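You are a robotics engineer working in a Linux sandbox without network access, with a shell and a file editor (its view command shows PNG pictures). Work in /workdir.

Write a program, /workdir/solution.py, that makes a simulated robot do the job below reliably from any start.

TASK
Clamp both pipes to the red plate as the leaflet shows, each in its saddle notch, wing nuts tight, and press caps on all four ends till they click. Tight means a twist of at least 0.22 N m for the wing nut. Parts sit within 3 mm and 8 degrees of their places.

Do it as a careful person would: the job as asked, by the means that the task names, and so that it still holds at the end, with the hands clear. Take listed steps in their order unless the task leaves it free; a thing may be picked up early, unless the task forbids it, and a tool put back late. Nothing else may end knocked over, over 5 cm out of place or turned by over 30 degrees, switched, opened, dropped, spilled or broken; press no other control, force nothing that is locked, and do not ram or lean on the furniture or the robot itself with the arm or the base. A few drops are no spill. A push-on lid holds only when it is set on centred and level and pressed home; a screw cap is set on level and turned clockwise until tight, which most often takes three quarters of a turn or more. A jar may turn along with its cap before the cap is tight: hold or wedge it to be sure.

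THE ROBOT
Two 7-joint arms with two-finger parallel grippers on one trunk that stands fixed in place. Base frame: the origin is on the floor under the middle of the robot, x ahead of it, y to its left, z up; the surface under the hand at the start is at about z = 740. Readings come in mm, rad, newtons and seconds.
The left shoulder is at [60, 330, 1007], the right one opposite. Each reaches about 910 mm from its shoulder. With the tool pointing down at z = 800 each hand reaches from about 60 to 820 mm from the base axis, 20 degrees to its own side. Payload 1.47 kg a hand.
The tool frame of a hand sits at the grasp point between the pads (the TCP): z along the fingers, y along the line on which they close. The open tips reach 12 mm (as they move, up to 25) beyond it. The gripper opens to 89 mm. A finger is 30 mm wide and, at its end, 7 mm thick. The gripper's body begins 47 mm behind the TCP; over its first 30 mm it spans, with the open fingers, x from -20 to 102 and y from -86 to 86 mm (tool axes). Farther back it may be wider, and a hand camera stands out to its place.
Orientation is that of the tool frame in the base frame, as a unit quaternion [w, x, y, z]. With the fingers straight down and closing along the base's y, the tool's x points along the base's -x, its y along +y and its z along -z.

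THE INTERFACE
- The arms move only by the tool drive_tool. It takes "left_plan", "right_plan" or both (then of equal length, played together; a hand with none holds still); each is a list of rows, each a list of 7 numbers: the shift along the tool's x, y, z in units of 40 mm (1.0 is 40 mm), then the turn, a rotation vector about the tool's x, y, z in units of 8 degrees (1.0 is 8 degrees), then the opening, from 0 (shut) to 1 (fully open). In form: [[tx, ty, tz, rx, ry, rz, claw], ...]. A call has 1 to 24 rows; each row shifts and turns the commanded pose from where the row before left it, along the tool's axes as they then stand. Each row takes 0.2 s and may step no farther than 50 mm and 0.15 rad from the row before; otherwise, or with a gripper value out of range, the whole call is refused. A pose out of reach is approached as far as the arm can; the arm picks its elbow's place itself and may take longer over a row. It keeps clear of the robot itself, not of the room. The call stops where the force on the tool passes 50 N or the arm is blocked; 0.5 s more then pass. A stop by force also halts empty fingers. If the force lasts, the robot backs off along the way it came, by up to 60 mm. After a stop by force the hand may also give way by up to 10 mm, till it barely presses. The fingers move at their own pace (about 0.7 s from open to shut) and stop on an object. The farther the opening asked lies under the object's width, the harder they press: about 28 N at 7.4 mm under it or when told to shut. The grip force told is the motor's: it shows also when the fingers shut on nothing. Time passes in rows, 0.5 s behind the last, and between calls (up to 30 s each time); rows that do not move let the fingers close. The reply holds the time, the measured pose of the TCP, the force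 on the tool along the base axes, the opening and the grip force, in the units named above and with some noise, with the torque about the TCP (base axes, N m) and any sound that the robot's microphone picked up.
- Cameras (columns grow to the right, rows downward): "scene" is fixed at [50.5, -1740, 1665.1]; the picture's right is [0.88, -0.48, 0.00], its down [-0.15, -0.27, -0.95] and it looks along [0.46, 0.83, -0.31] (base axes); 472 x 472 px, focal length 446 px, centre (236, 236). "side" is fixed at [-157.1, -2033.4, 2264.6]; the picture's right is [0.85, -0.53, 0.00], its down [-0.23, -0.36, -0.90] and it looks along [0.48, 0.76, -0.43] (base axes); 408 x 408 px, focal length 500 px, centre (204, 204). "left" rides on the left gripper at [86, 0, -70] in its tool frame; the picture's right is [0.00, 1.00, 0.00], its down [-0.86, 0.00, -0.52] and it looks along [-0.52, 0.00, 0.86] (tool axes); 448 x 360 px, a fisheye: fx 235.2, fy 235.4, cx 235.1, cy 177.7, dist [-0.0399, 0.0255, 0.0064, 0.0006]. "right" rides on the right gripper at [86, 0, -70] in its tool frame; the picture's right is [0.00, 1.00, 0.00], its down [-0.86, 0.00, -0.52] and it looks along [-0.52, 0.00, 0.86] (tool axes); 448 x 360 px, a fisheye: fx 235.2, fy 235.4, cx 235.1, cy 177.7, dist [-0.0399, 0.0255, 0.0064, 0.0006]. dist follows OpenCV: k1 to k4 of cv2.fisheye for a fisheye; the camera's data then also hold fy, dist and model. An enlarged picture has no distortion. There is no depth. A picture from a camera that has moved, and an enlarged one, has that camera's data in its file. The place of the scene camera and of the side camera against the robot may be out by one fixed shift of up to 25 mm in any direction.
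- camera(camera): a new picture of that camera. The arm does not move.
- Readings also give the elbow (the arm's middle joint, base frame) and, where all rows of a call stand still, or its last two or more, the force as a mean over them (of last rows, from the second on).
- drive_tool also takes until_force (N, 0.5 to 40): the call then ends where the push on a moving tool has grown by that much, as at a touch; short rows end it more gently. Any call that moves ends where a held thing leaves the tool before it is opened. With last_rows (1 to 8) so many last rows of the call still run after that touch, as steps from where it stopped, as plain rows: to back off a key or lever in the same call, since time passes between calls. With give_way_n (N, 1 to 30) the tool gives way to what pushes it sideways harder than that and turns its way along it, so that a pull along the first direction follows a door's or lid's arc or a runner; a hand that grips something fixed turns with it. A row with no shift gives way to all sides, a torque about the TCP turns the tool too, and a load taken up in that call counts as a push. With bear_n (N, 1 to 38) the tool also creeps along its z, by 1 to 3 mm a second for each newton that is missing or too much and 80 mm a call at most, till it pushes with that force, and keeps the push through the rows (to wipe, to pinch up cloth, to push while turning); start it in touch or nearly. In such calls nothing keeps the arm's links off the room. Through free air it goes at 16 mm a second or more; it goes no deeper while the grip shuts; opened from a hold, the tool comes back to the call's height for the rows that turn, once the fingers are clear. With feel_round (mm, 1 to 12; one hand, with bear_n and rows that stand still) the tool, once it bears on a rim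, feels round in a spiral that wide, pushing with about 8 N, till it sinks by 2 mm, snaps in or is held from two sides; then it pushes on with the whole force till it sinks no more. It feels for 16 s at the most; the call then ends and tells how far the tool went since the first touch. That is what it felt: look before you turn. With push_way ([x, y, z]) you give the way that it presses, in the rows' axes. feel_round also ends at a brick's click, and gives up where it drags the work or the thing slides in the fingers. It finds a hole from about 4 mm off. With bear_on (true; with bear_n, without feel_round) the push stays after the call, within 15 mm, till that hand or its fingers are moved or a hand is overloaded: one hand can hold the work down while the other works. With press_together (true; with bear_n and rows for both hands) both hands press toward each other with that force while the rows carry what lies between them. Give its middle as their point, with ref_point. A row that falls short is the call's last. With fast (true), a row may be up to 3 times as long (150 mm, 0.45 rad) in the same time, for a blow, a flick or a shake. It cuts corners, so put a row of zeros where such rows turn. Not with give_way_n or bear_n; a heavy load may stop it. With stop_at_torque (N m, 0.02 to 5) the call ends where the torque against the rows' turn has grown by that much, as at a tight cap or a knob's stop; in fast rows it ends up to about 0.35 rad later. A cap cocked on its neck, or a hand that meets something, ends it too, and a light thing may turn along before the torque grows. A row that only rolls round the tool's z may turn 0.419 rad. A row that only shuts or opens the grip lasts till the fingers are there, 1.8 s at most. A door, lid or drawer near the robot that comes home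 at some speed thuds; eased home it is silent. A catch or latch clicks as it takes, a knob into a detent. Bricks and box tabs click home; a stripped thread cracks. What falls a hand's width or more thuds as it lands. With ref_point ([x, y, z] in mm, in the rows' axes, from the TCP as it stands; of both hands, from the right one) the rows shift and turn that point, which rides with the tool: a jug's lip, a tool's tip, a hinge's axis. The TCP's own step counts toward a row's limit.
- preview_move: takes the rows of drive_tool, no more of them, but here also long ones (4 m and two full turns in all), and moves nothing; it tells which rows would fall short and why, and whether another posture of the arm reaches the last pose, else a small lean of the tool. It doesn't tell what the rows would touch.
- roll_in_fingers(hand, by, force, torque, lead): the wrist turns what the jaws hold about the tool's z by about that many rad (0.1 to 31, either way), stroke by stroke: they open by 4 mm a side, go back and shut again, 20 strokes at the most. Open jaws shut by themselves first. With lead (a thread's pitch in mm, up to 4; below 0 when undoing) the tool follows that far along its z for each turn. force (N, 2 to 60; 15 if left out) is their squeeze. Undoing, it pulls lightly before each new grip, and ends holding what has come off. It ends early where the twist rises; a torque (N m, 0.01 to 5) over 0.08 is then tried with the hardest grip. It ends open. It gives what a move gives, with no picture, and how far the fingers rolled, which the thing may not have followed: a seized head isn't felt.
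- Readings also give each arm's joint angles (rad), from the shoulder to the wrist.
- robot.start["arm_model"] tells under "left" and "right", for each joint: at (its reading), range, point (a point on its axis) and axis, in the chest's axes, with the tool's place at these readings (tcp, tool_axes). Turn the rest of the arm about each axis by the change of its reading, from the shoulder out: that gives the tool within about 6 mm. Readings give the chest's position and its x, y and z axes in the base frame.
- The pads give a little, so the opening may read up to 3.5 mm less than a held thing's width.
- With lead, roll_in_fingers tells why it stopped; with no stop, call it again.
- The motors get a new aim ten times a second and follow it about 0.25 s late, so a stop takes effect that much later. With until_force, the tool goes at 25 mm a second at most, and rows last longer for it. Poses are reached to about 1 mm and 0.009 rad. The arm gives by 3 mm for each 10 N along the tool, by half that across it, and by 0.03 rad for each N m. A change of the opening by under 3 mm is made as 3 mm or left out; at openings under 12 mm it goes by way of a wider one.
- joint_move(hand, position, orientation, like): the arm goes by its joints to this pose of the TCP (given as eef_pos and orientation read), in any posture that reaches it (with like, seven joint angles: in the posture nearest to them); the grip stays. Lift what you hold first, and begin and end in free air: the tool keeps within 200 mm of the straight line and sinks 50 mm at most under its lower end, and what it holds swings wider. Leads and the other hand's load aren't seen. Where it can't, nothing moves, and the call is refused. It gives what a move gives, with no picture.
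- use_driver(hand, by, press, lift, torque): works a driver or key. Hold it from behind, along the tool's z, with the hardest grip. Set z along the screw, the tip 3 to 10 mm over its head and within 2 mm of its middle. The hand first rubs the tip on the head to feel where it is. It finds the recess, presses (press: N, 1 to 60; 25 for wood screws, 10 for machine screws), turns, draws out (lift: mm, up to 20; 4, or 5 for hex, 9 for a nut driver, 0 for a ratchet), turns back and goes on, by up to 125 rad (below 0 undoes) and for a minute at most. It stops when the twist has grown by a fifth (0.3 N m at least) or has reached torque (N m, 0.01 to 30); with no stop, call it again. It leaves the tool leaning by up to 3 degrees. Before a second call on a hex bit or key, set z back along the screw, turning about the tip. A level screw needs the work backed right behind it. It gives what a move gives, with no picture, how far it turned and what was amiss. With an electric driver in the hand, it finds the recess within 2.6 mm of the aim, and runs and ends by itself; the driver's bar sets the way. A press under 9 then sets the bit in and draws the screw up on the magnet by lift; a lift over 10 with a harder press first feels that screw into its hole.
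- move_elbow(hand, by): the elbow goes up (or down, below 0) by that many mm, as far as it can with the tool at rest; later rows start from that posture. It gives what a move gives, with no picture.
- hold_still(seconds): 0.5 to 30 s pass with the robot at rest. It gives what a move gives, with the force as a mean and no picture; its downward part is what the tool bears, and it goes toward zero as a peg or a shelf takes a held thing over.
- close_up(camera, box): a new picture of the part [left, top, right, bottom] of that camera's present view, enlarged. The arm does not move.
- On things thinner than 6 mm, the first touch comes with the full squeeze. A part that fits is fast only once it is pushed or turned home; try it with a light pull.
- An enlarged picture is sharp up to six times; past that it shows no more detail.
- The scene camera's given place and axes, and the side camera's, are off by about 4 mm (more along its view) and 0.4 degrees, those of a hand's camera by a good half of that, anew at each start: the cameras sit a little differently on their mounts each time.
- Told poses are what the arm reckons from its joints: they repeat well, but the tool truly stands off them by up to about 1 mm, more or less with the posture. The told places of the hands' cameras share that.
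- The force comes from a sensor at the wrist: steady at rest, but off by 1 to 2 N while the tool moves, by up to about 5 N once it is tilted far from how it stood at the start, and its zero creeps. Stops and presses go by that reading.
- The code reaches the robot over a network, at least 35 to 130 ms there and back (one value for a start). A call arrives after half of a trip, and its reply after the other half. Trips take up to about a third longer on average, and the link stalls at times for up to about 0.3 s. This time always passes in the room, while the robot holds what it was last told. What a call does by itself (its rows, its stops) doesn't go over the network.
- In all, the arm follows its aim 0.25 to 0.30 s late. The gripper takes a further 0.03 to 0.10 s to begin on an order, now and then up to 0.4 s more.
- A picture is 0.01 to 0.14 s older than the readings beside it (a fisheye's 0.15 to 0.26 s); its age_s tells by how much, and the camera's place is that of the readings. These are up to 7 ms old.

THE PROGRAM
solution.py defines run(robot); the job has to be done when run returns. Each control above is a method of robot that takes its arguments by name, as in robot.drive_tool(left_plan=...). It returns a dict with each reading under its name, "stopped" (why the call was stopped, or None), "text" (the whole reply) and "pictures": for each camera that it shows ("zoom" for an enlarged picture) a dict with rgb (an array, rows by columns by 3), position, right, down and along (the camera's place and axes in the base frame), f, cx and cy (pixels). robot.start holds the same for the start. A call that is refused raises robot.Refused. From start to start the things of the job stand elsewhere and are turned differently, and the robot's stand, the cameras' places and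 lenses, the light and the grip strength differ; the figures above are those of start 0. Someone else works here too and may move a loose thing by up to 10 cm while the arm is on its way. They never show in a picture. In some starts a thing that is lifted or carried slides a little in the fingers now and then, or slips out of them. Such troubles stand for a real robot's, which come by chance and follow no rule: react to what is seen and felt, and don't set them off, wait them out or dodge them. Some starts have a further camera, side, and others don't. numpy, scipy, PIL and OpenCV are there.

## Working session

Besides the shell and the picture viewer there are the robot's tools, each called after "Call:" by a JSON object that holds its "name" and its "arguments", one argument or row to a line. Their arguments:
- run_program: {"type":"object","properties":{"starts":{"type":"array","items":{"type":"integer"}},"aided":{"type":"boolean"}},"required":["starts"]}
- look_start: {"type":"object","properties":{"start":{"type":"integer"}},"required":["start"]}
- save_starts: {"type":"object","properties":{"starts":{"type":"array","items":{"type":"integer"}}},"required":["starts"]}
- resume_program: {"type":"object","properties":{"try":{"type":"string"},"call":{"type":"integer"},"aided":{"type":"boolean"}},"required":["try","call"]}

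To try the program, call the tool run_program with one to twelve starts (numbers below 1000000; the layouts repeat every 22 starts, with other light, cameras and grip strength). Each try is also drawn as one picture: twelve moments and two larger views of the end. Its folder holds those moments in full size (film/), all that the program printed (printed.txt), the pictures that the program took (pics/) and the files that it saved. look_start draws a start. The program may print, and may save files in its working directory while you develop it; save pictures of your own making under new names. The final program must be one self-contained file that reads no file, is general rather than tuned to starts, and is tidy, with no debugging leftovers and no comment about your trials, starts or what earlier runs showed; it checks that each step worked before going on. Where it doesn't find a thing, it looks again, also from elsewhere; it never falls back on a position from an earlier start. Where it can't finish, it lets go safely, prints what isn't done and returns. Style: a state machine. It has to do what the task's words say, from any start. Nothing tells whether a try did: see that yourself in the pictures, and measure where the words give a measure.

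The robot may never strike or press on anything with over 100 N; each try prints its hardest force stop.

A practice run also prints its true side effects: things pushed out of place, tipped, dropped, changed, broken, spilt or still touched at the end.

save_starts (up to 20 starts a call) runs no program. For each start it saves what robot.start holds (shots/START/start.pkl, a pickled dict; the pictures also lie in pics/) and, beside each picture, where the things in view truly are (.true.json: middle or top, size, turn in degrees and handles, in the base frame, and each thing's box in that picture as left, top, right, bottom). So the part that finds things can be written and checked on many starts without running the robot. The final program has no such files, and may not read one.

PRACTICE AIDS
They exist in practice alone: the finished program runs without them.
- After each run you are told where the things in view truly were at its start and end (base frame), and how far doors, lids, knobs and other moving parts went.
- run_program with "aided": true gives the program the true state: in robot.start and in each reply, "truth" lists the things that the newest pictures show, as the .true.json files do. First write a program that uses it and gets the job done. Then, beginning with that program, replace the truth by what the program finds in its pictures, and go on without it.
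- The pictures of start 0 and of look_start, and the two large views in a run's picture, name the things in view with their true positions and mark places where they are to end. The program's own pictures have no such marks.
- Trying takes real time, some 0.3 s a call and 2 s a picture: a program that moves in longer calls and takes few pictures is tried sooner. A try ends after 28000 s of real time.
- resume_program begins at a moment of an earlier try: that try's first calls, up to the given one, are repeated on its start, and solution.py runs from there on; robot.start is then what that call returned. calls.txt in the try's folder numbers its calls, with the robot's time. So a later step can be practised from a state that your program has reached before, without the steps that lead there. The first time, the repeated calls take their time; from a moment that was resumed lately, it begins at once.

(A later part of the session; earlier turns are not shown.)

```bash
cd /workdir; cat src/a_head.py src/b_vision.py
```

```text
"""Clamp two U-pipes to the red plate and cap their ends.

Lengths are in mm, angles in rad, and poses are 4 x 4 matrices in the base frame.
Parts are spotted by colour in the pictures of the hand cameras and measured by
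fitting their outlines. A state machine takes the leaflet's steps in order and
checks each one before it goes on.
"""
import contextlib
import itertools
from collections import namedtuple

import cv2
import numpy as np
from scipy import fft, ndimage
from scipy.optimize import least_squares
from scipy.spatial import ConvexHull, cKDTree
from scipy.spatial.transform import Rotation

DEG = np.pi / 180


class Trouble(Exception):
    """A step did not go as planned; the message says what was noticed."""


# ---------------------------------------------------------------- poses

def shift(x=0.0, y=0.0, z=0.0):
    pose = np.eye(4)
    pose[:3, 3] = x, y, z
    return pose


def turn(x=0.0, y=0.0, z=0.0):
    pose = np.eye(4)
    pose[:3, :3] = Rotation.from_rotvec([x, y, z]).as_matrix()
    return pose


def inv(pose):
    return np.linalg.inv(pose)


def at(pose):
    return pose[:3, 3]


def rotvec(pose):
    return Rotation.from_matrix(pose[:3, :3]).as_rotvec()


def carry(pose, points):
    return np.asarray(points, float) @ pose[:3, :3].T + at(pose)


def nudge(pose, by):
    """The pose shifted by by[:3] and turned about its own origin by by[3:], in the outer axes."""
    return shift(*(at(pose) + by[:3])) @ turn(*by[3:]) @ shift(*-at(pose)) @ pose


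def raised(pose, height):
    return shift(z=height) @ pose


def at_height(pose, z):
    return raised(pose, z - at(pose)[2])


def norm(vector):
    return float(np.linalg.norm(vector))


def wrap(angle):
    return (angle + np.pi) % (2 * np.pi) - np.pi


def heading(pose):
    """The turn about the vertical, as told by the pose's y axis."""
    return np.arctan2(-pose[0, 1], pose[1, 1])


def tilt(pose):
    """The angle between the pose's z axis and the vertical."""
    return np.arccos(np.clip(pose[2, 2], -1, 1))


def gap(a, b):
    """The distance and the angle between two poses."""
    return norm(at(a) - at(b)), norm(rotvec(inv(a) @ b))


DOWN = turn(y=np.pi)


def upright(position, yaw):
    """A tool pose with the fingers straight down; at yaw 0 the camera is on the robot's side."""
    return shift(*position) @ turn(z=yaw) @ DOWN


# ---------------------------------------------------------------- shapes

class Shape:
    """A union of convex solids that stands out by one colour, except where the hiders cross its outline."""

    def __init__(self, colour, solids, hiders=()):
        self.colour = colour
        self.solids = solids
        self.hiders = list(hiders)
        self.corners = np.vstack(solids)

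    def moved(self, pose):
        return Shape(self.colour, *([carry(pose, solid) for solid in group] for group in (self.solids, self.hiders)))


def corners(shapes, pose=np.eye(4)):
    return carry(pose, np.vstack([shape.corners for shape in shapes]))


def wireframe(solids):
    """Points a few mm apart on the edges and faces of convex solids."""
    lines = []
    for solid in solids:
        edges = {tuple(sorted(pair)) for face in ConvexHull(solid).simplices for pair in itertools.combinations(face, 2)}
        lines += [np.linspace(solid[a], solid[b], int(norm(solid[a] - solid[b]) / 4) + 2) for a, b in edges]
    points = np.vstack(lines)
    return points[np.unique(np.round(points / 1.5), axis=0, return_index=True)[1]]


def block(xs, ys, zs):
    return np.array(list(itertools.product(xs, ys, zs)), float)


def slab(half_x, half_y, low, high):
    return block((-half_x, half_x), (-half_y, half_y), (low, high))


def grid(xs, ys, z, pitch):
    """Points that cover a level rectangle."""
    return block(*(np.linspace(*span, int(np.ptp(span) / pitch) + 2) for span in (xs, ys)), (z,))


def ring(radius, z=0.0, sides=24):
    angles = np.arange(sides) * 2 * np.pi / sides
    return np.c_[radius * np.sin(angles), radius * np.cos(angles), np.full(sides, z)]


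def rod(radius, low, high, sides=24):
    return np.r_[ring(radius, low, sides), ring(radius, high, sides)]


ALONG_X = turn(y=np.pi / 2)

# The plate's frame lies in the middle of its top, with x away from the robot.
PLATE_HEIGHT = 26.0
PAD_TOP = 2.85
STACK_TOP = 35.5
STUD_TOP = 49.0
STUDS = [shift(-47.1, 85.1), shift(-47.1, -85.1)]
PLATE = [Shape('red', [slab(87.6, 135.1, -6, 0)]),
         Shape('not red', [carry(stud, slab(16.7, 35.5, 0, PAD_TOP)) for stud in STUDS]
               + [slab(8.4, 38.4, 0, 0.1) + (-57.2, 0, 0)])]
PLATE_EDGES = wireframe([solid for shape in PLATE for solid in shape.solids]
                        + [carry(stud, rod(4, 0, STUD_TOP, 8)) for stud in STUDS]
                        + [block(xs, (-15, 15), (0, 19)) for xs in ((4, 14), (32, 54), (72, 84))]
                        + [rod(9, -PLATE_HEIGHT, 7, 8) + corner for corner in block((-73, 73), (-121, 121), (0,))])
PLATE_CLOUD = np.r_[PLATE_EDGES, grid((-87.6, 87.6), (-135.1, 135.1), 0, 6)]


def over_plate(plate, points, margin=0.0):
    """Which points lie within the plate's outline, grown by margin."""
    return (np.abs(carry(inv(plate), points)[..., :2]) < np.array([87.6, 135.1]) + margin).all(axis=-1)


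# A saddle's, a cover's and a nut's frame lies in the middle of its underside, with y along it.
SADDLE_HEIGHT = 13.6
NOTCH_HEIGHT = 14.0
COVER_HEIGHT = 4.5


def saddle_shape():
    arc = np.linspace(0.05, np.pi - 0.05, 7)
    top = [(-33.85, SADDLE_HEIGHT)]
    for middle in (-20.1, 20.1):
        top += zip(middle - 8.26 * np.cos(arc), NOTCH_HEIGHT - 8.26 * np.sin(arc))
    top.append((33.85, SADDLE_HEIGHT))
    return Shape('green', [np.array([(x, y, z) for x in (-15.1, 15.1) for y, z in (a, b, (a[0], 0), (b[0], 0))])
                           for a, b in zip(top, top[1:])])


def nut_shape():
    wing = [(6.8, 11.2), (7.45, 2.8), (10.9, 3.4), (17.8, 9.95), (19.3, 15.1), (17.9, 19.5), (14.2, 20), (10.7, 17.2)]
    wings = [np.array([(x, side * y, z) for x in (-2.2, 2.2) for y, z in wing]) for side in (1, -1)]
    return Shape('yellow', [np.r_[ring(8.4), ring(7.3, 11.2)]] + wings)


def pipe_path(half_span, depth, bend):
    """Points (x, y, heading) on a pipe's centre line; its frame lies between the two hexagons."""
    half = [(-20.5, -half_span, 0.0)]
    half += [(depth - bend + bend * np.sin(a), bend - half_span - bend * np.cos(a), a)
             for a in np.linspace(0, np.pi / 2, 7)]
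    return half + [(x, -y, np.pi - a) for x, y, a in half[::-1]]


HEXAGON = Shape('yellow', [carry(ALONG_X, rod(12.7, -7.5, 7.5, 6))], [carry(ALONG_X, rod(8, 7.5, 60))])


def pipe_shapes(half_span, depth, bend):
    rings = [carry(shift(x, y) @ turn(z=a) @ ALONG_X, ring(8, 0, 16)) for x, y, a in pipe_path(half_span, depth, bend)]
    left, right = (HEXAGON.moved(shift(y=y)) for y in (half_span, -half_span))
    return [Shape('yellow', left.solids + right.solids, left.hiders + right.hiders),
            Shape('steel', [np.r_[a, b] for a, b in zip(rings, rings[1:])])]


# ---------------------------------------------------------------- the gripper

FULL_OPENING = 88.9
CAMERA_TILT = np.arcsin(0.5172)
MOUNT = shift(85.8, 0, -69.9) @ turn(y=-CAMERA_TILT) @ turn(z=np.pi / 2)


def tip_reach(opening):
    """How far the fingertips reach beyond the TCP."""
    return np.sqrt(55 ** 2 - (opening / 2 - 9) ** 2) - 30


def both_sides(boxes):
    boxes = np.array(boxes, float)
    return np.r_[boxes, np.sort(boxes * (1, -1, 1), axis=1)]


def finger_boxes(opening):
    """The two fingers as they look: boxes (low corner, high corner) in the tool frame."""
    tip, face = tip_reach(opening) - 1.9, opening / 2
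    return both_sides([[(-13.9, face, tip - 36), (13.9, face + 1, tip)],
                       [(-16.4, face + 1, tip - 38), (16.4, face + 7, tip - 1)],
                       [(-8.1, face + 1, tip - 38), (8.1, face + 14.1, tip - 9.75)]])


def finger_shape(opening):
    return Shape('dark', [block(*box.T) for box in finger_boxes(opening)])


def sight_boxes(opening):
    """What of the gripper stands in the camera's view: fingers, links and palm."""
    tip, face = tip_reach(opening), opening / 2
    links = both_sides([[(-17, face, tip - 56), (17, face + 24, tip - 38)],
                        [(-12, face + 5, -90), (12, face + 42, tip - 54)]])
    return np.r_[finger_boxes(opening), links, [[(-26, -56, -80), (32, 56, -46)]]]


def hand_boxes(opening):
    """All of the hand that may touch things: also the fingertips, body, camera, plug and wrist."""
    tip, face = tip_reach(opening), opening / 2
    return np.r_[sight_boxes(opening), both_sides([[(-15, face, tip - 10), (15, face + 7, tip)]]),
                 [[(-38, -50, -190), (38, 50, -80)], [(30, -22, -135), (112, 22, -47)],
                  [(-60, -17, -122), (-30, 17, -79)], [(-55, -55, -300), (55, 55, -185)]]]


def clearance(tool, opening, obstacles):
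    """The least distance between the hand and the obstacle points; below 0 where they overlap."""
    points, least = carry(inv(tool), obstacles), 20.0
    points = points[(np.abs(points - (25, 0, -135)) < (110, 110, 185)).all(axis=1)]
    for low, high in hand_boxes(opening):
        outside = np.maximum(low - points, points - high)
        outside = outside[outside.max(axis=1) < least]
        if len(outside):
            depth = outside.max(axis=1)
            least = min(least, np.where(depth > 0, np.linalg.norm(np.maximum(outside, 0), axis=1), depth).min())
    return least


def lowest(tool, opening):
    """The height of the hand's lowest point."""
    low, high = hand_boxes(opening).transpose(1, 0, 2) * tool[2, :3]
    return at(tool)[2] + np.minimum(low, high).sum(axis=1).min()


# The tool's pose in the frame of the part, and the part's width between the pads.
Grip = namedtuple('Grip', 'tool width cost')


def grasp(point, yaw, width, depth, offset=0.0, lean=0.0, cost=0.0):
    """A grip from above on a point, with the fingertips that deep below it.

    The point lies offset toward the camera from the pads' middle, and a lean lifts the camera.
    """
    x = offset - 13 * np.sin(lean)
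    z = tip_reach(width) - (depth - (x + 15 * np.sign(lean)) * np.sin(lean)) / np.cos(lean)
    tool = upright(point, yaw) @ turn(y=lean) @ shift(-x, 0, -z)
    return Grip(tool, width, cost + abs(lean) / (8 * DEG))


# ---------------------------------------------------------------- pictures

class View:
    """A picture of a hand camera, with the hand's pose and opening at that moment."""

    def __init__(self, picture, arm):
        self.arm = arm
        self.opening = arm.opening
        self.rgb = np.asarray(picture['rgb'])
        self.size = np.array(self.rgb.shape[1::-1])
        self.focal = np.array([picture['f'], picture.get('fy', picture['f'])])
        self.centre = np.array([picture['cx'] - 0.3, picture['cy'] - 0.4])
        self.bend = picture['dist'] if picture.get('model') == 'fisheye' else None
        u, _, vt = np.linalg.svd(np.c_[picture['right'], picture['down'], picture['along']])
        told = shift(*picture['position'])
        told[:3, :3] = u @ vt
        self.tool = told @ inv(MOUNT)
        self.layers = {}

    @property
    def pose(self):
        return self.tool @ self.arm.mount

    def pixels(self, points):
        """Where points given in the camera's frame show in the picture."""
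        off_axis = np.maximum(np.hypot(points[:, 0], points[:, 1]), 1e-9)
        if self.bend is None:
            radius = off_axis / np.maximum(points[:, 2], 1e-3)
        else:
            angle = np.arctan2(off_axis, points[:, 2])
            radius = angle * np.polyval([*self.bend[::-1], 1], angle ** 2)
        return self.centre + self.focal * points[:, :2] * (radius / off_axis)[:, None]

    def project(self, points):
        return self.pixels(carry(inv(self.pose), points))

    def shows(self, points, margin=3.0):
        """Which points lie in the picture and are not hidden by the gripper, grown by margin."""
        uv = self.project(points)
        seen = ((uv > 3) & (uv < self.size - 4)).all(axis=1)
        eye = at(self.arm.mount)
        rays = carry(inv(self.tool), points) - eye
        rays[rays == 0] = 1e-9
        for low, high in sight_boxes(self.opening):
            a, b = (low - margin - eye) / rays, (high + margin - eye) / rays
            enter, leave = np.minimum(a, b).max(axis=1), np.maximum(a, b).min(axis=1)
            seen &= (enter > leave) | (enter > 1) | (leave < 0)
        return seen

    def behind_plate(self, points):
        """Which points the plate hides."""
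        plate = self.arm.plate
        if plate is None:
            return np.zeros(len(points), bool)
        top, underside = (over_plate(plate, along_sight(self, points, at(plate)[2] - depth), 0.7) for depth in (0, 6))
        return (top | underside) & (points[:, 2] < at(plate)[2] - 7)

    def layer(self, colour):
        """How strongly each pixel shows the colour, in units of the table's brightness."""
        if colour not in self.layers:
            red, green, blue = cv2.split(self.balanced())
            strength = {'red': lambda: np.maximum(red - np.maximum(green, blue), 0),
                        'not red': lambda: -self.layer('red'),
                        'green': lambda: np.maximum(green - np.maximum(red, blue), 0),
                        'yellow': lambda: np.maximum(np.minimum(red, green) - blue, 0),
                        'any': lambda: cv2.merge([red, green, blue]),
                        'steel': lambda: np.minimum(np.minimum(red, green), blue),
                        'light': lambda: np.maximum(np.maximum(red, green), blue),
                        'dark': lambda: -self.layer('light')}
            self.layers[colour] = strength[colour]()
        return self.layers[colour]

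    def balanced(self):
        if 'all' not in self.layers:
            self.layers['all'] = cv2.GaussianBlur(self.rgb.astype(np.float32), (0, 0), 0.8) / self.arm.grey
        return self.layers['all']

    def mask(self, colour):
        """How surely each pixel has the colour, from 0 to 1."""
        light = self.layer('light') + 0.05
        if colour == 'paper':
            return ramp(self.balanced()[..., 0], 0.9, 1.5) * ramp(self.layer('steel') / light, 0.6, 0.75)
        if colour == 'plain':
            return 1 - np.maximum.reduce([self.mask(other) for other in ('red', 'green', 'yellow')])
        low, high = {'red': (0.33, 0.48), 'green': (0.12, 0.25), 'yellow': (0.12, 0.25), 'cap': (0.45, 0.6)}[colour]
        return ramp(self.layer('yellow' if colour == 'cap' else colour) / light, low, high)


def along_sight(view, points, level):
    """Where the view's lines of sight through the points meet the level."""
    eye = at(view.pose)
    return eye + (points - eye) * (level - eye[2]) / (points[..., 2:] - eye[2])


def ramp(values, zero, one):
    return np.clip((values - zero) / (one - zero), 0, 1)


def sample(image, uv):
    return ndimage.map_coordinates(image, [uv[..., 1], uv[..., 0]], order=1, mode='nearest')


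def silhouette(view, shape, seen):
    """Points on the shape's outline, in its own frame, and their outward normals in the picture.

    seen is the shape's pose in the camera's frame.
    """
    covered = np.zeros(view.rgb.shape[:2], np.uint8)
    points, normals = [np.zeros((0, 3))], [np.zeros((0, 2))]
    for number, solid in enumerate(shape.solids + shape.hiders):
        uv = np.clip(view.pixels(carry(seen, solid)), -3000, 3000)
        hull = cv2.convexHull(uv.astype(np.float32), clockwise=False, returnPoints=False)[:, 0]
        cv2.fillConvexPoly(covered, np.round(uv[hull] * 16).astype(np.int32), 1, shift=4)
        for a, b in zip(hull, np.roll(hull, -1)):
            along = uv[b] - uv[a]
            length = norm(along)
            if length > 1 and number < len(shape.solids):
                count = max(1, int(length / 4))
                share = (np.arange(count)[:, None] + 0.5) / count
                points.append(solid[a] * (1 - share) + solid[b] * share)
                normals.append(np.tile([along[1] / length, -along[0] / length], (count, 1)))
    points, normals = np.vstack(points), np.vstack(normals)
    outside = view.pixels(carry(seen, points)) + 2 * normals
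    keep = ((outside > 3) & (outside < view.size - 4)).all(axis=1) & (sample(covered, outside) == 0)
    return points[keep], normals[keep]


def find_edges(image, uv, normals, reach):
    """For each point, where along its normal the image falls (a colour image: changes) most, and by how much."""
    steps = np.arange(-reach - 2, reach + 2.01, 0.5)
    line = uv[:, None] + steps[:, None] * normals[:, None]
    profiles = np.array([sample(channel, line) for channel in cv2.split(image)])
    falls = profiles[..., :-6] - profiles[..., 6:]
    fall = falls[0] if len(falls) == 1 else np.abs(falls).mean(axis=0)
    best = fall[:, 1:-1].argmax(axis=1) + 1
    before, peak, after = (fall[np.arange(len(uv)), best + k] for k in (-1, 0, 1))
    fine = np.clip(0.5 * (before - after) / np.minimum(before - 2 * peak + after, -1e-9), -1, 1)
    return steps[best + 3] + 0.5 * fine, peak


# Points of an outline with their normals, the edges found for them in a picture, and the mm to a pixel there.
Match = namedtuple('Match', 'points normals edges grain clear hidden')


def align(sightings, placing, slack, reaches, within=0.6):
    """Find the parameters x that lay the outlines of shapes on the edges in pictures.

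    sightings lists (view, shape), and placing(x) gives each shape's pose in its camera's frame.
    x starts at 0 and is held there within about slack; reaches are the mm searched in each round.
    Returns x and the share of the visible outline that lies on an edge.
    """
    slack = np.asarray(slack, float)
    x = np.zeros(len(slack))

    def match(reach):
        found = []
        for (view, shape), seen in zip(sightings, placing(x)):
            points, normals = silhouette(view, shape, seen)
            if shape.colour == 'dark':
                keep = points[:, 2] > shape.corners[:, 2].max() - 27
            else:
                keep = view.shows(carry(view.pose @ seen, points), 0.7)
            points, normals = points[keep], normals[keep]
            uv = view.pixels(carry(seen, points))
            grain = carry(seen, points)[:, 2] / view.focal[0]
            span = max(1.5, reach / np.median(grain)) if keep.any() else 1.5
            offsets, contrast = find_edges(view.layer(shape.colour), uv, normals, min(span, 60))
            hidden = view.behind_plate(carry(view.pose @ seen, points))
            found.append(Match(points, normals, uv + offsets[:, None] * normals, grain, (contrast > 0.05) & ~hidden, hidden))
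        return found

    def misses(values, found):
        return np.concatenate([((view.pixels(carry(seen, each.points)) - each.edges) * each.normals).sum(axis=1) * each.grain
                               for (view, _), seen, each in zip(sightings, placing(values), found)])

    for reach in reaches:
        found = match(reach)
        clear = np.concatenate([each.clear for each in found])
        if clear.sum() < 12:
            return x, 0.0
        spread = max(0.25, reach / 4)
        weight = np.sqrt(40 * len(sightings) / clear.sum()) / spread

        def cost(scaled):
            miss = misses(scaled * slack, found)[clear] / spread
            return np.r_[np.sign(miss) * np.sqrt(np.log1p(miss ** 2)) * weight * spread, scaled]

        x = least_squares(cost, x / slack, diff_step=None, max_nfev=12).x * slack
    found = match(2.5 * within)
    whole = Match(*map(np.concatenate, zip(*found)))
    on_edge = whole.clear & (np.abs(misses(x, found)) < np.maximum(within, 1.2 * whole.grain))
    return x, float(np.average(on_edge, weights=1 - 0.75 * whole.hidden)) if len(on_edge) > 12 else 0.0


def fit(shapes, views, guess, slack, reaches=(6, 3, 1.5, 1), axes=np.eye(4)):
    """The pose near guess at which shapes match the views, and how well they do (0 to 1).

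    slack is the doubt in its shift and turn along the given axes.
    """
    sightings = list(itertools.product(views, shapes))
    cameras = [inv(view.pose) for view, _ in sightings]
    local = inv(axes) @ guess

    def placing(x):
        pose = axes @ nudge(local, x)
        return [camera @ pose for camera in cameras]

    x, support = align(sightings, placing, slack, reaches)
    return axes @ nudge(local, x), support


def agreement(shapes, view, pose, within=0.6):
    """The share of the shapes' outline, in that very pose, that lies within so many mm of an edge."""
    return align([(view, shape) for shape in shapes], lambda x: [inv(view.pose) @ pose] * len(shapes), (), (), within)[1]


class Plan:
    """A view redrawn as a map of one level, seen from above; rows run along x, columns along y."""

    def __init__(self, view, level, low, high, cell):
        self.view, self.level, self.low, self.cell = view, level, np.asarray(low, float), cell
        xs, ys = np.meshgrid(np.arange(low[0], high[0], cell), np.arange(low[1], high[1], cell), indexing='ij')
        self.points = np.stack([xs, ys, np.full(xs.shape, level)], axis=-1)
        flat = self.points.reshape(-1, 3)
        self.uv = view.project(flat).reshape(*xs.shape, 2).astype(np.float32)
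        sight = at(view.pose) - flat
        steep = np.hypot(sight[:, 0], sight[:, 1]) < 1.45 * sight[:, 2]
        self.valid = (view.shows(flat) & steep).reshape(xs.shape)

    def redraw(self, image):
        return cv2.remap(image, self.uv, None, cv2.INTER_LINEAR)

    def mask(self, colour):
        return self.redraw(self.view.mask(colour)) * self.valid

    def free_of(self, points):
        """Where the plan shows none of the points."""
        cells = np.round((along_sight(self.view, points, self.level)[:, :2] - self.low) / self.cell).astype(int)
        covered = np.zeros(self.valid.shape, bool)
        covered[tuple(cells[((cells >= 0) & (cells < covered.shape)).all(axis=1)].T)] = True
        return self.valid & ~ndimage.maximum_filter(covered, 2 * round(3 / self.cell) + 1)

    def largest(self, mask):
        """The points of the mask's largest patch."""
        labels, count = ndimage.label(mask)
        return self.points[labels == 1 + np.bincount(labels.ravel(), minlength=2)[1:].argmax()]


def stamp(view, shapes, pose, middle, cell, size):
    """How the shapes in that pose show in a plan of the view, so many cells wide, round the point middle."""
    inside = np.zeros((size, size), np.uint8)
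    for solid in (solid for shape in shapes for solid in shape.solids):
        flat = (along_sight(view, carry(pose, solid), middle[2]) - middle)[:, 1::-1] / cell + size // 2
        cv2.fillConvexPoly(inside, cv2.convexHull(np.round(flat * 16).astype(np.int32)), 1, shift=4)
    return inside.astype(np.float32)


def recognise(view, colour, near, radius, shapes, rest, yaws, cell=1.0):
    """Lay the shapes, resting in the pose rest turned by each yaw, over the colour around near.

    rest has its true height. Returns the best score (1 is a perfect match) and its pose.
    """
    level = corners(shapes, rest)[:, 2].mean()
    half = int(np.abs(corners(shapes, rest) - (0, 0, level)).max() * 1.3 / cell + 8)
    plan = Plan(view, level, near[:2] - radius - half * cell, near[:2] + radius + half * cell, cell)
    mask = plan.mask(colour).astype(np.float32)
    best = (-1.0, None)
    for yaw in yaws:
        inside = stamp(view, shapes, shift(*near[:2]) @ turn(z=yaw) @ rest, np.r_[near[:2], level], cell, 2 * half + 1)
        around = cv2.dilate(inside, np.ones((7, 7), np.uint8)) - inside
        score = cv2.matchTemplate(mask, inside / inside.sum() - around / around.sum(), cv2.TM_CCORR)
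        row, column = np.unravel_index(score.argmax(), score.shape)
        if score.max() > best[0]:
            best = (float(score.max()), shift(*plan.points[row + half, column + half, :2]) @ turn(z=yaw) @ rest)
    return best


def edge_field(image):
    """An image's edges as complex numbers with twice their angle; a clear edge has a size of nearly 1."""
    slopes = np.atleast_3d(cv2.Sobel(image, cv2.CV_32F, 1, 0) + 1j * cv2.Sobel(image, cv2.CV_32F, 0, 1))
    field = (slopes ** 2).mean(axis=2)
    return field / (np.abs(field) + 0.06)


def attitudes(step, most_tilt=np.pi):
    """Turns that cover all ways in which a part may lie, but for half turns about its own z."""
    return [turn(z=swing) @ turn(y=slant) @ turn(z=spin - swing)
            for slant in np.arange(0, most_tilt + 0.01, step)
            for swing in np.linspace(0, 2 * np.pi, max(1, round(2 * np.pi * np.sin(slant) / step)), endpoint=False)
            for spin in np.arange(0, np.pi - 0.01, step / 2)]


def hunt(views, shapes, colour, near, radius, levels, turns, known, size):
    """For each turn, the place near a point where the shapes best explain the colour and the edges in all views.

    Edges on the known points do not count. Returns scores and poses, best first.
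    """
    middle = corners(shapes).mean(axis=0)
    half = radius + 1.15 * np.linalg.norm(corners(shapes) - middle, axis=1).max()
    cell = 2 * half / size
    plans = [[Plan(view, level, near[:2] - half, near[:2] + half - cell / 2, cell) for view in views] for level in levels]
    clues = fft.fft2(np.complex64([[(edge_field(plan.redraw(plan.view.layer(shapes[0].colour))) * plan.free_of(known),
                                     plan.mask(colour)) for plan in row] for row in plans]))
    inner = np.linalg.norm(plans[0][0].points[..., :2] - near[:2], axis=-1) <= radius
    found = []
    for attitude in turns:
        insides = [stamp(view, shapes, shift(*near) @ attitude @ shift(*-middle), near, cell, size) for view in views]
        patterns = np.complex64([(edge_field(inside), inside) for inside in insides])
        patterns *= np.float32((0.6, 0.4))[:, None, None] / np.abs(patterns).sum(axis=(2, 3), keepdims=True) / len(views)
        spectra = fft.fft2(fft.ifftshift(patterns, axes=(2, 3))).conj()
        scores = fft.ifft2(np.einsum('lvfij,vfij->lij', clues, spectra)).real * inner
        level, row, column = np.unravel_index(scores.argmax(), scores.shape)
        found.append((float(scores.max()), shift(*plans[level][0].points[row, column]) @ attitude @ shift(*-middle)))
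    return sorted(found, key=lambda entry: -entry[0])
```

```bash
cd /workdir; cat src/c_arm.py src/f_plan.py
```

```text
# ---------------------------------------------------------------- an arm

class Arm:
    """One arm with its gripper and camera; aim is the pose that it was last sent to."""

    def __init__(self, robot, name):
        self.robot, self.name = robot, name
        self.side = 1 if name == 'left' else -1
        self.shoulder = np.array([60.0, self.side * 330.0])
        self.home = upright((380, self.side * 430, 1000), np.pi)
        self.reply = robot.start
        self.aim = self.measured()
        self.claw = 1.0
        self.mount = MOUNT
        self.grey = np.full(3, 110, np.float32)
        self.lens = View(robot.start['pictures'][name], self)
        self.plate = None
        self.parked = False
        self.snapped = False    # whether a snap has been heard
        self.partner = None     # the other arm, while it holds the same part and follows every move

    def reading(self, what):
        return np.asarray(self.reply[f'{self.name}_{what}'], float)

    @property
    def opening(self):
        return float(self.reading('width'))

    @property
    def table(self):
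        return at(self.plate)[2] - PLATE_HEIGHT

    def measured(self):
        pose = shift(*self.reading('eef_pos'))
        pose[:3, :3] = Rotation.from_quat(np.roll(self.reading('orientation'), -1)).as_matrix()
        return pose

    def posture(self, pose):
        """The tool's lean (a level rotation vector) and its yaw, unwrapped round the wrist's middle."""
        axis = np.cross([0, 0, -1], pose[:3, 2])
        lean = axis / max(norm(axis), 1e-9) * np.arccos(np.clip(-pose[2, 2], -1, 1))
        middle = self.easy_yaw(carry(pose, (0, 0, -250)))
        return lean, middle + wrap(heading(turn(*-lean) @ pose) - middle)

    def easy_yaw(self, point):
        """The yaw at which the wrist is in the middle of its travel."""
        x, y = point[:2] - self.shoulder
        return np.pi + np.arctan2(y, x)

    def twist(self, pose):
        return self.posture(pose)[1] - self.easy_yaw(carry(pose, (0, 0, -250)))

    def strain(self, pose):
        """How near the pose lies to the limits of the arm's reach and the wrist's travel; 1 is at a limit."""
        wrist = carry(pose, (0, 0, -250))
        reach = norm(wrist - (*self.shoulder, 1007))
        return max((reach - 595) / 100, (330 - reach) / 100, (abs(self.twist(pose)) / DEG - 90) / 60, 0)

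    def within_reach(self, pose):
        """The pose, drawn toward the shoulder as far as it takes."""
        while self.strain(pose) > 0.8 and norm(at(pose)[:2] - self.shoulder) > 450:
            pose = shift(*0.01 * (self.shoulder - at(pose)[:2])) @ pose
        return pose

    def figures(self, pose):
        return np.r_[at(pose), np.hstack(self.posture(pose))]

    def between(self, start, goal, count):
        """So many poses that lead evenly from start to goal, the way round that the wrist can go."""
        return [shift(*q[:3]) @ turn(*q[3:6]) @ turn(z=q[6]) @ DOWN
                for q in np.linspace(self.figures(start), self.figures(goal), count + 1)[1:]]

    def path(self, goals, step, start=None):
        """Poses from the aim, or another start, through the goals, each within one row of the one before."""
        poses = [self.aim if start is None else start]
        for goal in goals:
            way = self.figures(goal) - self.figures(poses[-1])
            swing = (norm(way[3:6]) + abs(way[6])) / (0.05 if self.partner else 0.14)
            poses += self.between(poses[-1], goal, int(max(norm(way[:3]) / step, swing)) + 1)
        return poses

    def rows(self, poses):
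        steps = [inv(a) @ b for a, b in zip(poses, poses[1:])]
        return [[*map(float, at(step) / 40), *map(float, rotvec(step) / (8 * DEG)), self.claw] for step in steps]

    def follow(self, poses, **options):
        """Drive along poses that begin at the aim. Returns whether it got through without a stop."""
        paths = {self: poses}
        if self.partner:
            paths[self.partner] = [pose @ inv(self.aim) @ self.partner.aim for pose in poses]
        for first in range(0, len(poses) - 1, 24):
            legs = {arm: path[first:first + 25] for arm, path in paths.items()}
            reply = self.robot.drive_tool(**{f'{arm.name}_plan': arm.rows(leg) for arm, leg in legs.items()}, **options)
            for arm, leg in legs.items():
                arm.reply, arm.parked = reply, False
                arm.aim = arm.measured() if reply['stopped'] else leg[-1]
            self.snapped |= any(sound in str(reply.get('heard')) for sound in ('snap', 'click'))
            if reply['stopped']:
                return False
        return True

    def move(self, *goals, step=45.0, opening=None):
        """Go through free air."""
        if opening is not None:
            self.claw = min(1.0, opening / FULL_OPENING)
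        arms = list(filter(None, (self, self.partner)))
        for way in (goals, goals[-1:]):
            if not self.follow(self.path(way, step) + [goals[-1]] * 2):
                raise Trouble(f'the {self.name} arm was stopped: {self.reply["stopped"]}')
            if all([arm.arrived() for arm in arms]):
                return
            dev_note('short', at(self.aim) - at(goals[-1]), gap(self.aim, goals[-1])[1] / DEG, self.reading('contact_force'), self.reading('joint angles'))
        raise Trouble(f'the {self.name} arm fell short by {gap(self.aim, goals[-1])[0]:.0f} mm')

    def arrived(self):
        """Whether the tool is at its aim; if not, the aim becomes the pose that it has reached."""
        if gap(self.aim, self.measured())[0] > 2:
            self.rest()
        distance, angle = gap(self.aim, self.measured())
        if distance > 3 or angle > 2 * DEG:
            self.aim = self.measured()
            return False
        return True

    def roll(self, angle, step=0.41, **options):
        """Turn about the tool's z, clockwise as seen from above. Returns whether it got through without a stop."""
        start, count = self.aim, int(abs(angle) / step) + 1
        return self.follow([start @ turn(z=part) for part in np.linspace(0, angle, count + 1)], **options)

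    def reaches(self, *goals):
        """Whether the arm could go through the goals from where it stands."""
        reply = self.robot.preview_move(**{f'{self.name}_plan': self.rows([self.aim] + [
            pose for start, goal in zip((self.aim, *goals), goals) for pose in self.between(start, goal, 4)])})
        dev_note('preview', reply) if 'fall short' in str(reply) else None
        return f'{self.name} hand would fall short' not in reply

    def feel(self, way, force, step=2.0):
        """Move by way until the push grows by force. Returns the part of the way that is left."""
        start, way = self.aim, np.asarray(way, float)
        if self.follow(self.path([shift(*way) @ start], step), until_force=force):
            return 0.0
        gone = (at(self.aim) - at(start)) @ way / norm(way)
        self.aim = shift(*(way * gone / norm(way))) @ start
        return norm(way) - gone

    def press(self, force, **options):
        """Let the tool creep on until it pushes with that force."""
        self.follow([self.aim] * 3, bear_n=force, **options)
        dev_note('press', self.reply['text'].split('chest axes')[1].split('\n')[1:])
        self.aim = self.measured()

    def shove(self, goal, way, force, beyond):
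        """Push along way to the goal, or at most so far beyond it, until the force is reached or something snaps.

        The tool keeps to the line through the goal until it touches, and from then on yields to the sides.
        Returns the hardest push, and how far short of the goal it ended.
        """
        self.rest()
        zero, hardest, self.snapped = self.reading('contact_force'), 0.0, False
        for _ in range(24):
            felt, off = self.reading('contact_force') - zero, at(goal) - at(self.measured())
            push, short = -felt @ way, off @ way
            hardest = max(hardest, push)
            dev_note('shove', -off, felt, self.reply.get('heard', ''))
            if self.snapped or push > force or short < -beyond:
                break
            aside = 0.2 * (felt + push * way) if hardest > 2.5 else 0.7 * (off - short * way)
            step = way * min(4.0, 1 + 0.4 * (force - push)) + aside
            if not self.follow(self.path([shift(*step) @ self.aim], 1.5)):
                break
        self.follow(self.path([shift(*(at(self.measured()) - at(self.aim))) @ self.aim], 8))
        return hardest, short

    def touch_down(self, reach):
        """Go down lightly onto something within reach. Returns the tool's pose there."""
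        if not self.feel((0, 0, -reach), 2.5, 1):
            raise Trouble(f'the {self.name} hand did not touch what it should have')
        self.rest()
        return self.measured()

    def grip(self, opening):
        """Drive the fingers to the opening, or until they hold something; returns the opening read."""
        self.claw = min(1.0, opening / FULL_OPENING)
        self.follow([self.aim] * 2)
        return self.opening

    def rest(self, seconds=0.5):
        self.reply = self.robot.hold_still(seconds=seconds)

    def holds(self, width, doubt=0.0):
        """Whether the fingers press on something that wide."""
        return self.reading('grasp_force') > 6 and max(1.5, width - 4 - doubt) < self.opening < width + 2.5 + doubt

    def unwind(self):
        """Go home by the joints, into a posture from which the whole table is reached."""
        self.reply = self.robot.joint_move(hand=self.name, position=at(self.home).tolist(), orientation=[0, 1, 0, 0],
                                           like=[0, -0.34, 0, 2.35, 0, 1.14, 0])
        self.aim, self.parked = self.measured(), True

    def look(self):
        return self.noted(self.robot.camera(camera=self.name)['pictures'][self.name])

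    def zoom(self, points, margin=8.0):
        """An enlarged picture of the points and so many mm around them."""
        seen = carry(inv(self.aim @ self.mount), points)
        uv = self.lens.pixels(seen)
        half = max(np.ptp(uv, axis=0).max() / 2 + margin * self.lens.focal[0] / norm(seen.mean(axis=0)), 38)
        middle = np.clip((uv.min(axis=0) + uv.max(axis=0)) / 2, 0, self.lens.size)
        box = np.r_[np.maximum(middle - half, 0), np.minimum(middle + half, self.lens.size)]
        return self.noted(self.robot.close_up(camera=self.name, box=[int(v) for v in box])['pictures']['zoom'])

    def noted(self, picture):
        """A picture tells the tool's pose finely, so the aim is drawn toward it."""
        view = View(picture, self)
        self.aim = nudge(self.aim, 0.5 * np.r_[at(view.tool) - at(self.aim), rotvec(view.tool @ inv(self.aim))])
        return view


# ---------------------------------------------------------------- choosing grips

# An arm's grip on a part, approached with the fingers slack wider than the part.
Hold = namedtuple('Hold', 'arm grip slack cost')
# The holds to take a part with, the pose to bring it to, and the state that does so.
Move = namedtuple('Move', 'holds goal state')

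STAND_OFF = 36.0
PIPE_TILT = 70 * DEG


def swung_up(hold, pose):
    """Poses that swing the inner pipe's held leg up round the other: so tipped, it does not turn in one hand."""
    side = np.sign(at(hold.grip.tool)[1])
    free_leg = shift(y=-side * INNER.half_span)
    return [pose @ free_leg @ turn(x=angle) @ inv(free_leg)
            for angle in np.linspace(side * 4 * DEG, side * PIPE_TILT - np.arcsin(pose[2, 1]), 9)]


class Planner:
    """The ways to move a loose part toward its place on the plate or, without a place, out of the way.

    margin is the least room that the hand must have where it takes the part.
    """

    def __init__(self, bench, part, place=None, margin=0.8):
        self.bench, self.part, self.kind, self.place, self.margin = bench, part, part.kind, place, margin
        self.obstacles = bench.obstacles(part)
        ready = place is not None and (tilt(part.pose) < UPRIGHT or self.kind in PIPES)
        self.at_once = self.direct(part.pose) if ready else []

    def moves(self):
        """All of them, best first; a part under the plate's edge is slid out rather than lifted."""
        pose, kind = self.part.pose, self.kind
        slides = (move for grips in (kind.grips(pose) + kind.drags(pose), kind.clasps(pose))
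                  for move in itertools.islice(self.slides(self.holds(pose, grips)), 4))
        return itertools.chain(slides, self.lifts()) if self.overhung(pose) else itertools.chain(self.lifts(), slides)

    def lifts(self):
        pose = self.part.pose
        yield from self.at_once[:6]
        for grips in () if self.kind in PIPES else (self.kind.grips, self.kind.clasps):
            holds = self.holds(pose, grips(pose))
            if tilt(pose) > 8 * DEG:
                yield from itertools.islice(self.tippings(holds), 8)
            yield from itertools.islice(self.relays(holds), 4)

    def overhung(self, pose):
        cloud = carry(pose, self.kind.cloud)
        return (over_plate(self.bench.plate, cloud, 2) & (cloud[:, 2] < self.bench.table + 15)).any()

    def room(self, tool, *openings):
        """How near the hand comes to the table or an obstacle."""
        return min(min(clearance(tool, opening, self.obstacles), 7 * (lowest(tool, opening) - self.bench.table + 1))
                   for opening in openings)

    def holds(self, pose, grips):
        """The holds that can be taken on the part in that pose, cheapest first."""
        holds = []
        for grip in sorted(grips, key=lambda grip: grip.cost):
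            tool = pose @ grip.tool
            back = tool @ shift(z=-STAND_OFF)
            approach = [tool @ shift(z=-STAND_OFF / 2), back, raised(back, 30)] if tool[2, 2] > -0.99 else []
            arms = [arm for arm in self.bench.arms if arm.strain(tool) < 1
                    and not (self.kind is OUTER and at(grip.tool)[1] * arm.side < 0)]
            failures = sum(gap(tool, other)[0] < 8 and gap(tool, other)[1] < 15 * DEG for other in self.bench.tried_grips)
            slacks = (14, 7) if grip.width else (0,)
            for slack in slacks if arms and len(holds) < 80 else ():
                room = self.room(tool, grip.width, grip.width + slack)
                if room > self.margin and all(self.room(pose, grip.width + slack) > self.margin for pose in approach):
                    cost = grip.cost + max(0, 6 - room) + (slacks[0] - slack) / 3 + 5 * failures
                    holds += [Hold(arm, grip, slack, cost + 3 * arm.strain(tool) + 3 * (not self.part.seen_by(arm)))
                              for arm in arms]
        return sorted(holds, key=lambda hold: hold.cost)

    def cost(self, hold, goal, least_room):
        """What it costs to bring the part to the goal with that hold; infinite where it cannot be done."""
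        tool, width = goal @ hold.grip.tool, hold.grip.width
        if hold.arm.strain(tool) > 1 or self.room(tool, width, width + 8) < least_room:
            return np.inf
        return hold.cost + 3 * hold.arm.strain(tool)

    def direct(self, pose):
        """The ways from that pose straight to the place, best first; the outer pipe takes both hands."""
        def cost(hold, goal):
            poses = [goal] + [swung_up(hold, end)[-1] for end in (pose, goal) if self.kind is INNER]
            return max(self.cost(hold, each, 0.2) for each in poses)

        ways = sorted(((cost(hold, goal), hold, goal) for hold in self.holds(pose, self.kind.grips(pose))
                       for goal in self.kind.seats(hold.arm.plate @ self.place)), key=lambda way: way[0])
        state = {INNER: 'lay_pipe', OUTER: 'lay_pipe', NUT: 'start_nut', CAP: 'start_cap'}.get(self.kind, 'slip_on')
        moves = [Move([hold], goal, state) for total, hold, goal in ways if total < np.inf]
        if self.kind is OUTER:
            lefts, rights = ([move for move in moves if move.holds[0].arm is arm][:2] for arm in self.bench.arms)
            return [Move(left.holds + right.holds, left.goal, state) for left in lefts for right in rights]
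        return moves

    def landing(self, hold, spot, tool):
        """The pose in which the part, or the fingertips just below it, touch down at the spot, with the tool turned as given."""
        pose = tool @ inv(hold.grip.tool)
        bottom = self.kind.underside(pose) - np.clip(self.kind.underside(pose) - lowest(tool, hold.grip.width), 0, 3)
        return shift(*(spot - (*self.kind.middle(pose)[:2], bottom))) @ pose

    def tippings(self, holds):
        """Ways to lean the hand over so that the part falls onto its foot or, if it is upside down, onto its side."""
        ways, spots = [], self.bench.free_spots(self.part, 45)
        for hold, lean in itertools.product(holds, np.arange(-15, 66, 5) * DEG):
            tool = upright((0, 0, 0), np.pi) @ turn(y=lean)
            pose = self.landing(hold, np.zeros(3), tool)
            slant = tilt(self.kind.righted(pose))
            if lowest(pose @ hold.grip.tool, hold.grip.width) > 1:
                if slant < UPRIGHT:
                    ways.append((hold.cost + slant / (5 * DEG), hold, tool))
                elif tilt(self.part.pose) > 107 * DEG and abs(slant - 96 * DEG) < 20 * DEG:
                    ways.append((hold.cost + 20 + abs(slant - 96 * DEG) / (3 * DEG), hold, tool))
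        for _, hold, tool in distinct(sorted(ways, key=lambda way: way[0]), lambda a, b: a[1].arm is b[1].arm):
            shoulder = hold.arm.shoulder
            near = [spot for spot in spots if 380 < norm(spot[:2] - shoulder) < 640]
            for spot in sorted(near, key=lambda spot: norm(spot[:2] - (430, 0)))[:160:2]:
                goals = (self.landing(hold, spot, turn(z=bearing(spot[:2] - shoulder) + swing * DEG) @ tool)
                         for swing in (45, -45, 70, -70))
                yield from itertools.islice((Move([hold], goal, 'set_down') for goal in goals
                                             if self.cost(hold, goal, 10) < np.inf), 1)

    def relays(self, holds):
        """Ways to a free spot; a part that stands there must be able to go straight on to its place."""
        bench, onward = self.bench, self.place is not None and tilt(self.part.pose) < UPRIGHT
        spots = sorted(bench.free_spots(self.part, 50), key=lambda spot: norm(spot[:2] - (400, 0)))[:60:2]
        if onward and self.kind is not CAP and not any(over_plate(bench.plate, part.middle) for part in bench.loose):
            spots.insert(0, carry(bench.plate, (-45, 0, 0)))
        for hold, spot, yaw in itertools.product(holds[:3], spots, (np.pi, np.pi / 2, -np.pi / 2)):
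            tool = self.part.pose @ hold.grip.tool
            goal = self.landing(hold, spot, turn(z=yaw - heading(tool)) @ tool)
            if self.cost(hold, goal, 2) < np.inf and (not onward or self.direct(self.kind.settled(goal))):
                yield Move([hold], goal, 'set_down')

    def slides(self, holds):
        """Ways to slide the part over the table: a pipe to where it can be taken to its place, others into the open."""
        def handy(goal):
            if self.kind in PIPES:
                return not self.overhung(goal) and self.direct(goal)
            return room(goal) > 20 and self.kind.middle(goal)[0] > at(self.bench.plate)[0] + FRONT

        def room(goal):
            return tree.query(carry(goal, self.kind.cloud[::3]))[0].min()

        pose, tree = self.part.pose, cKDTree(self.obstacles)
        if self.kind not in PIPES and self.kind.underside(pose) > self.bench.table + 4:
            return
        least = min(8, room(pose) - 1)
        ways = np.array([(x, y, 0, 0, 0, -share * heading(pose))
                         for x in range(-90, 61, 15) for y in range(-120, 121, 15) for share in {0, self.kind in PIPES}])
        for hold, way in itertools.product(holds[:2], sorted(ways, key=lambda way: norm(way * (1.5, 1, 0, 0, 0, 100)))):
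            poses = [nudge(pose, way * share) for share in np.linspace(0, 1 + 12 / max(norm(way), 1), 7)[1:]]
            if (all(room(each) > least for each in poses) and self.cost(hold, poses[-1], 3) < np.inf
                    and all(self.cost(hold, each, self.margin - 0.8) < np.inf for each in poses)
                    and handy(nudge(pose, way)) and handy(poses[-1])):
                yield Move([hold], poses[-1], 'slide' if hold.grip.width else 'drag')

    def within_joint_limits(self, move):
        """Whether the arm gets through the move from the posture that it is in."""
        hold, ends = move.holds[0], (self.part.pose, move.goal)
        if self.kind is INNER and move.state == 'lay_pipe':
            between = [swung_up(hold, pose)[-1] for pose in ends]
        else:
            between = [at_height(pose, self.bench.table + 100) for pose in ends]
        return hold.arm.reaches(*(pose @ hold.grip.tool for pose in (raised(ends[0], 100), ends[0], *between, ends[1])))
```

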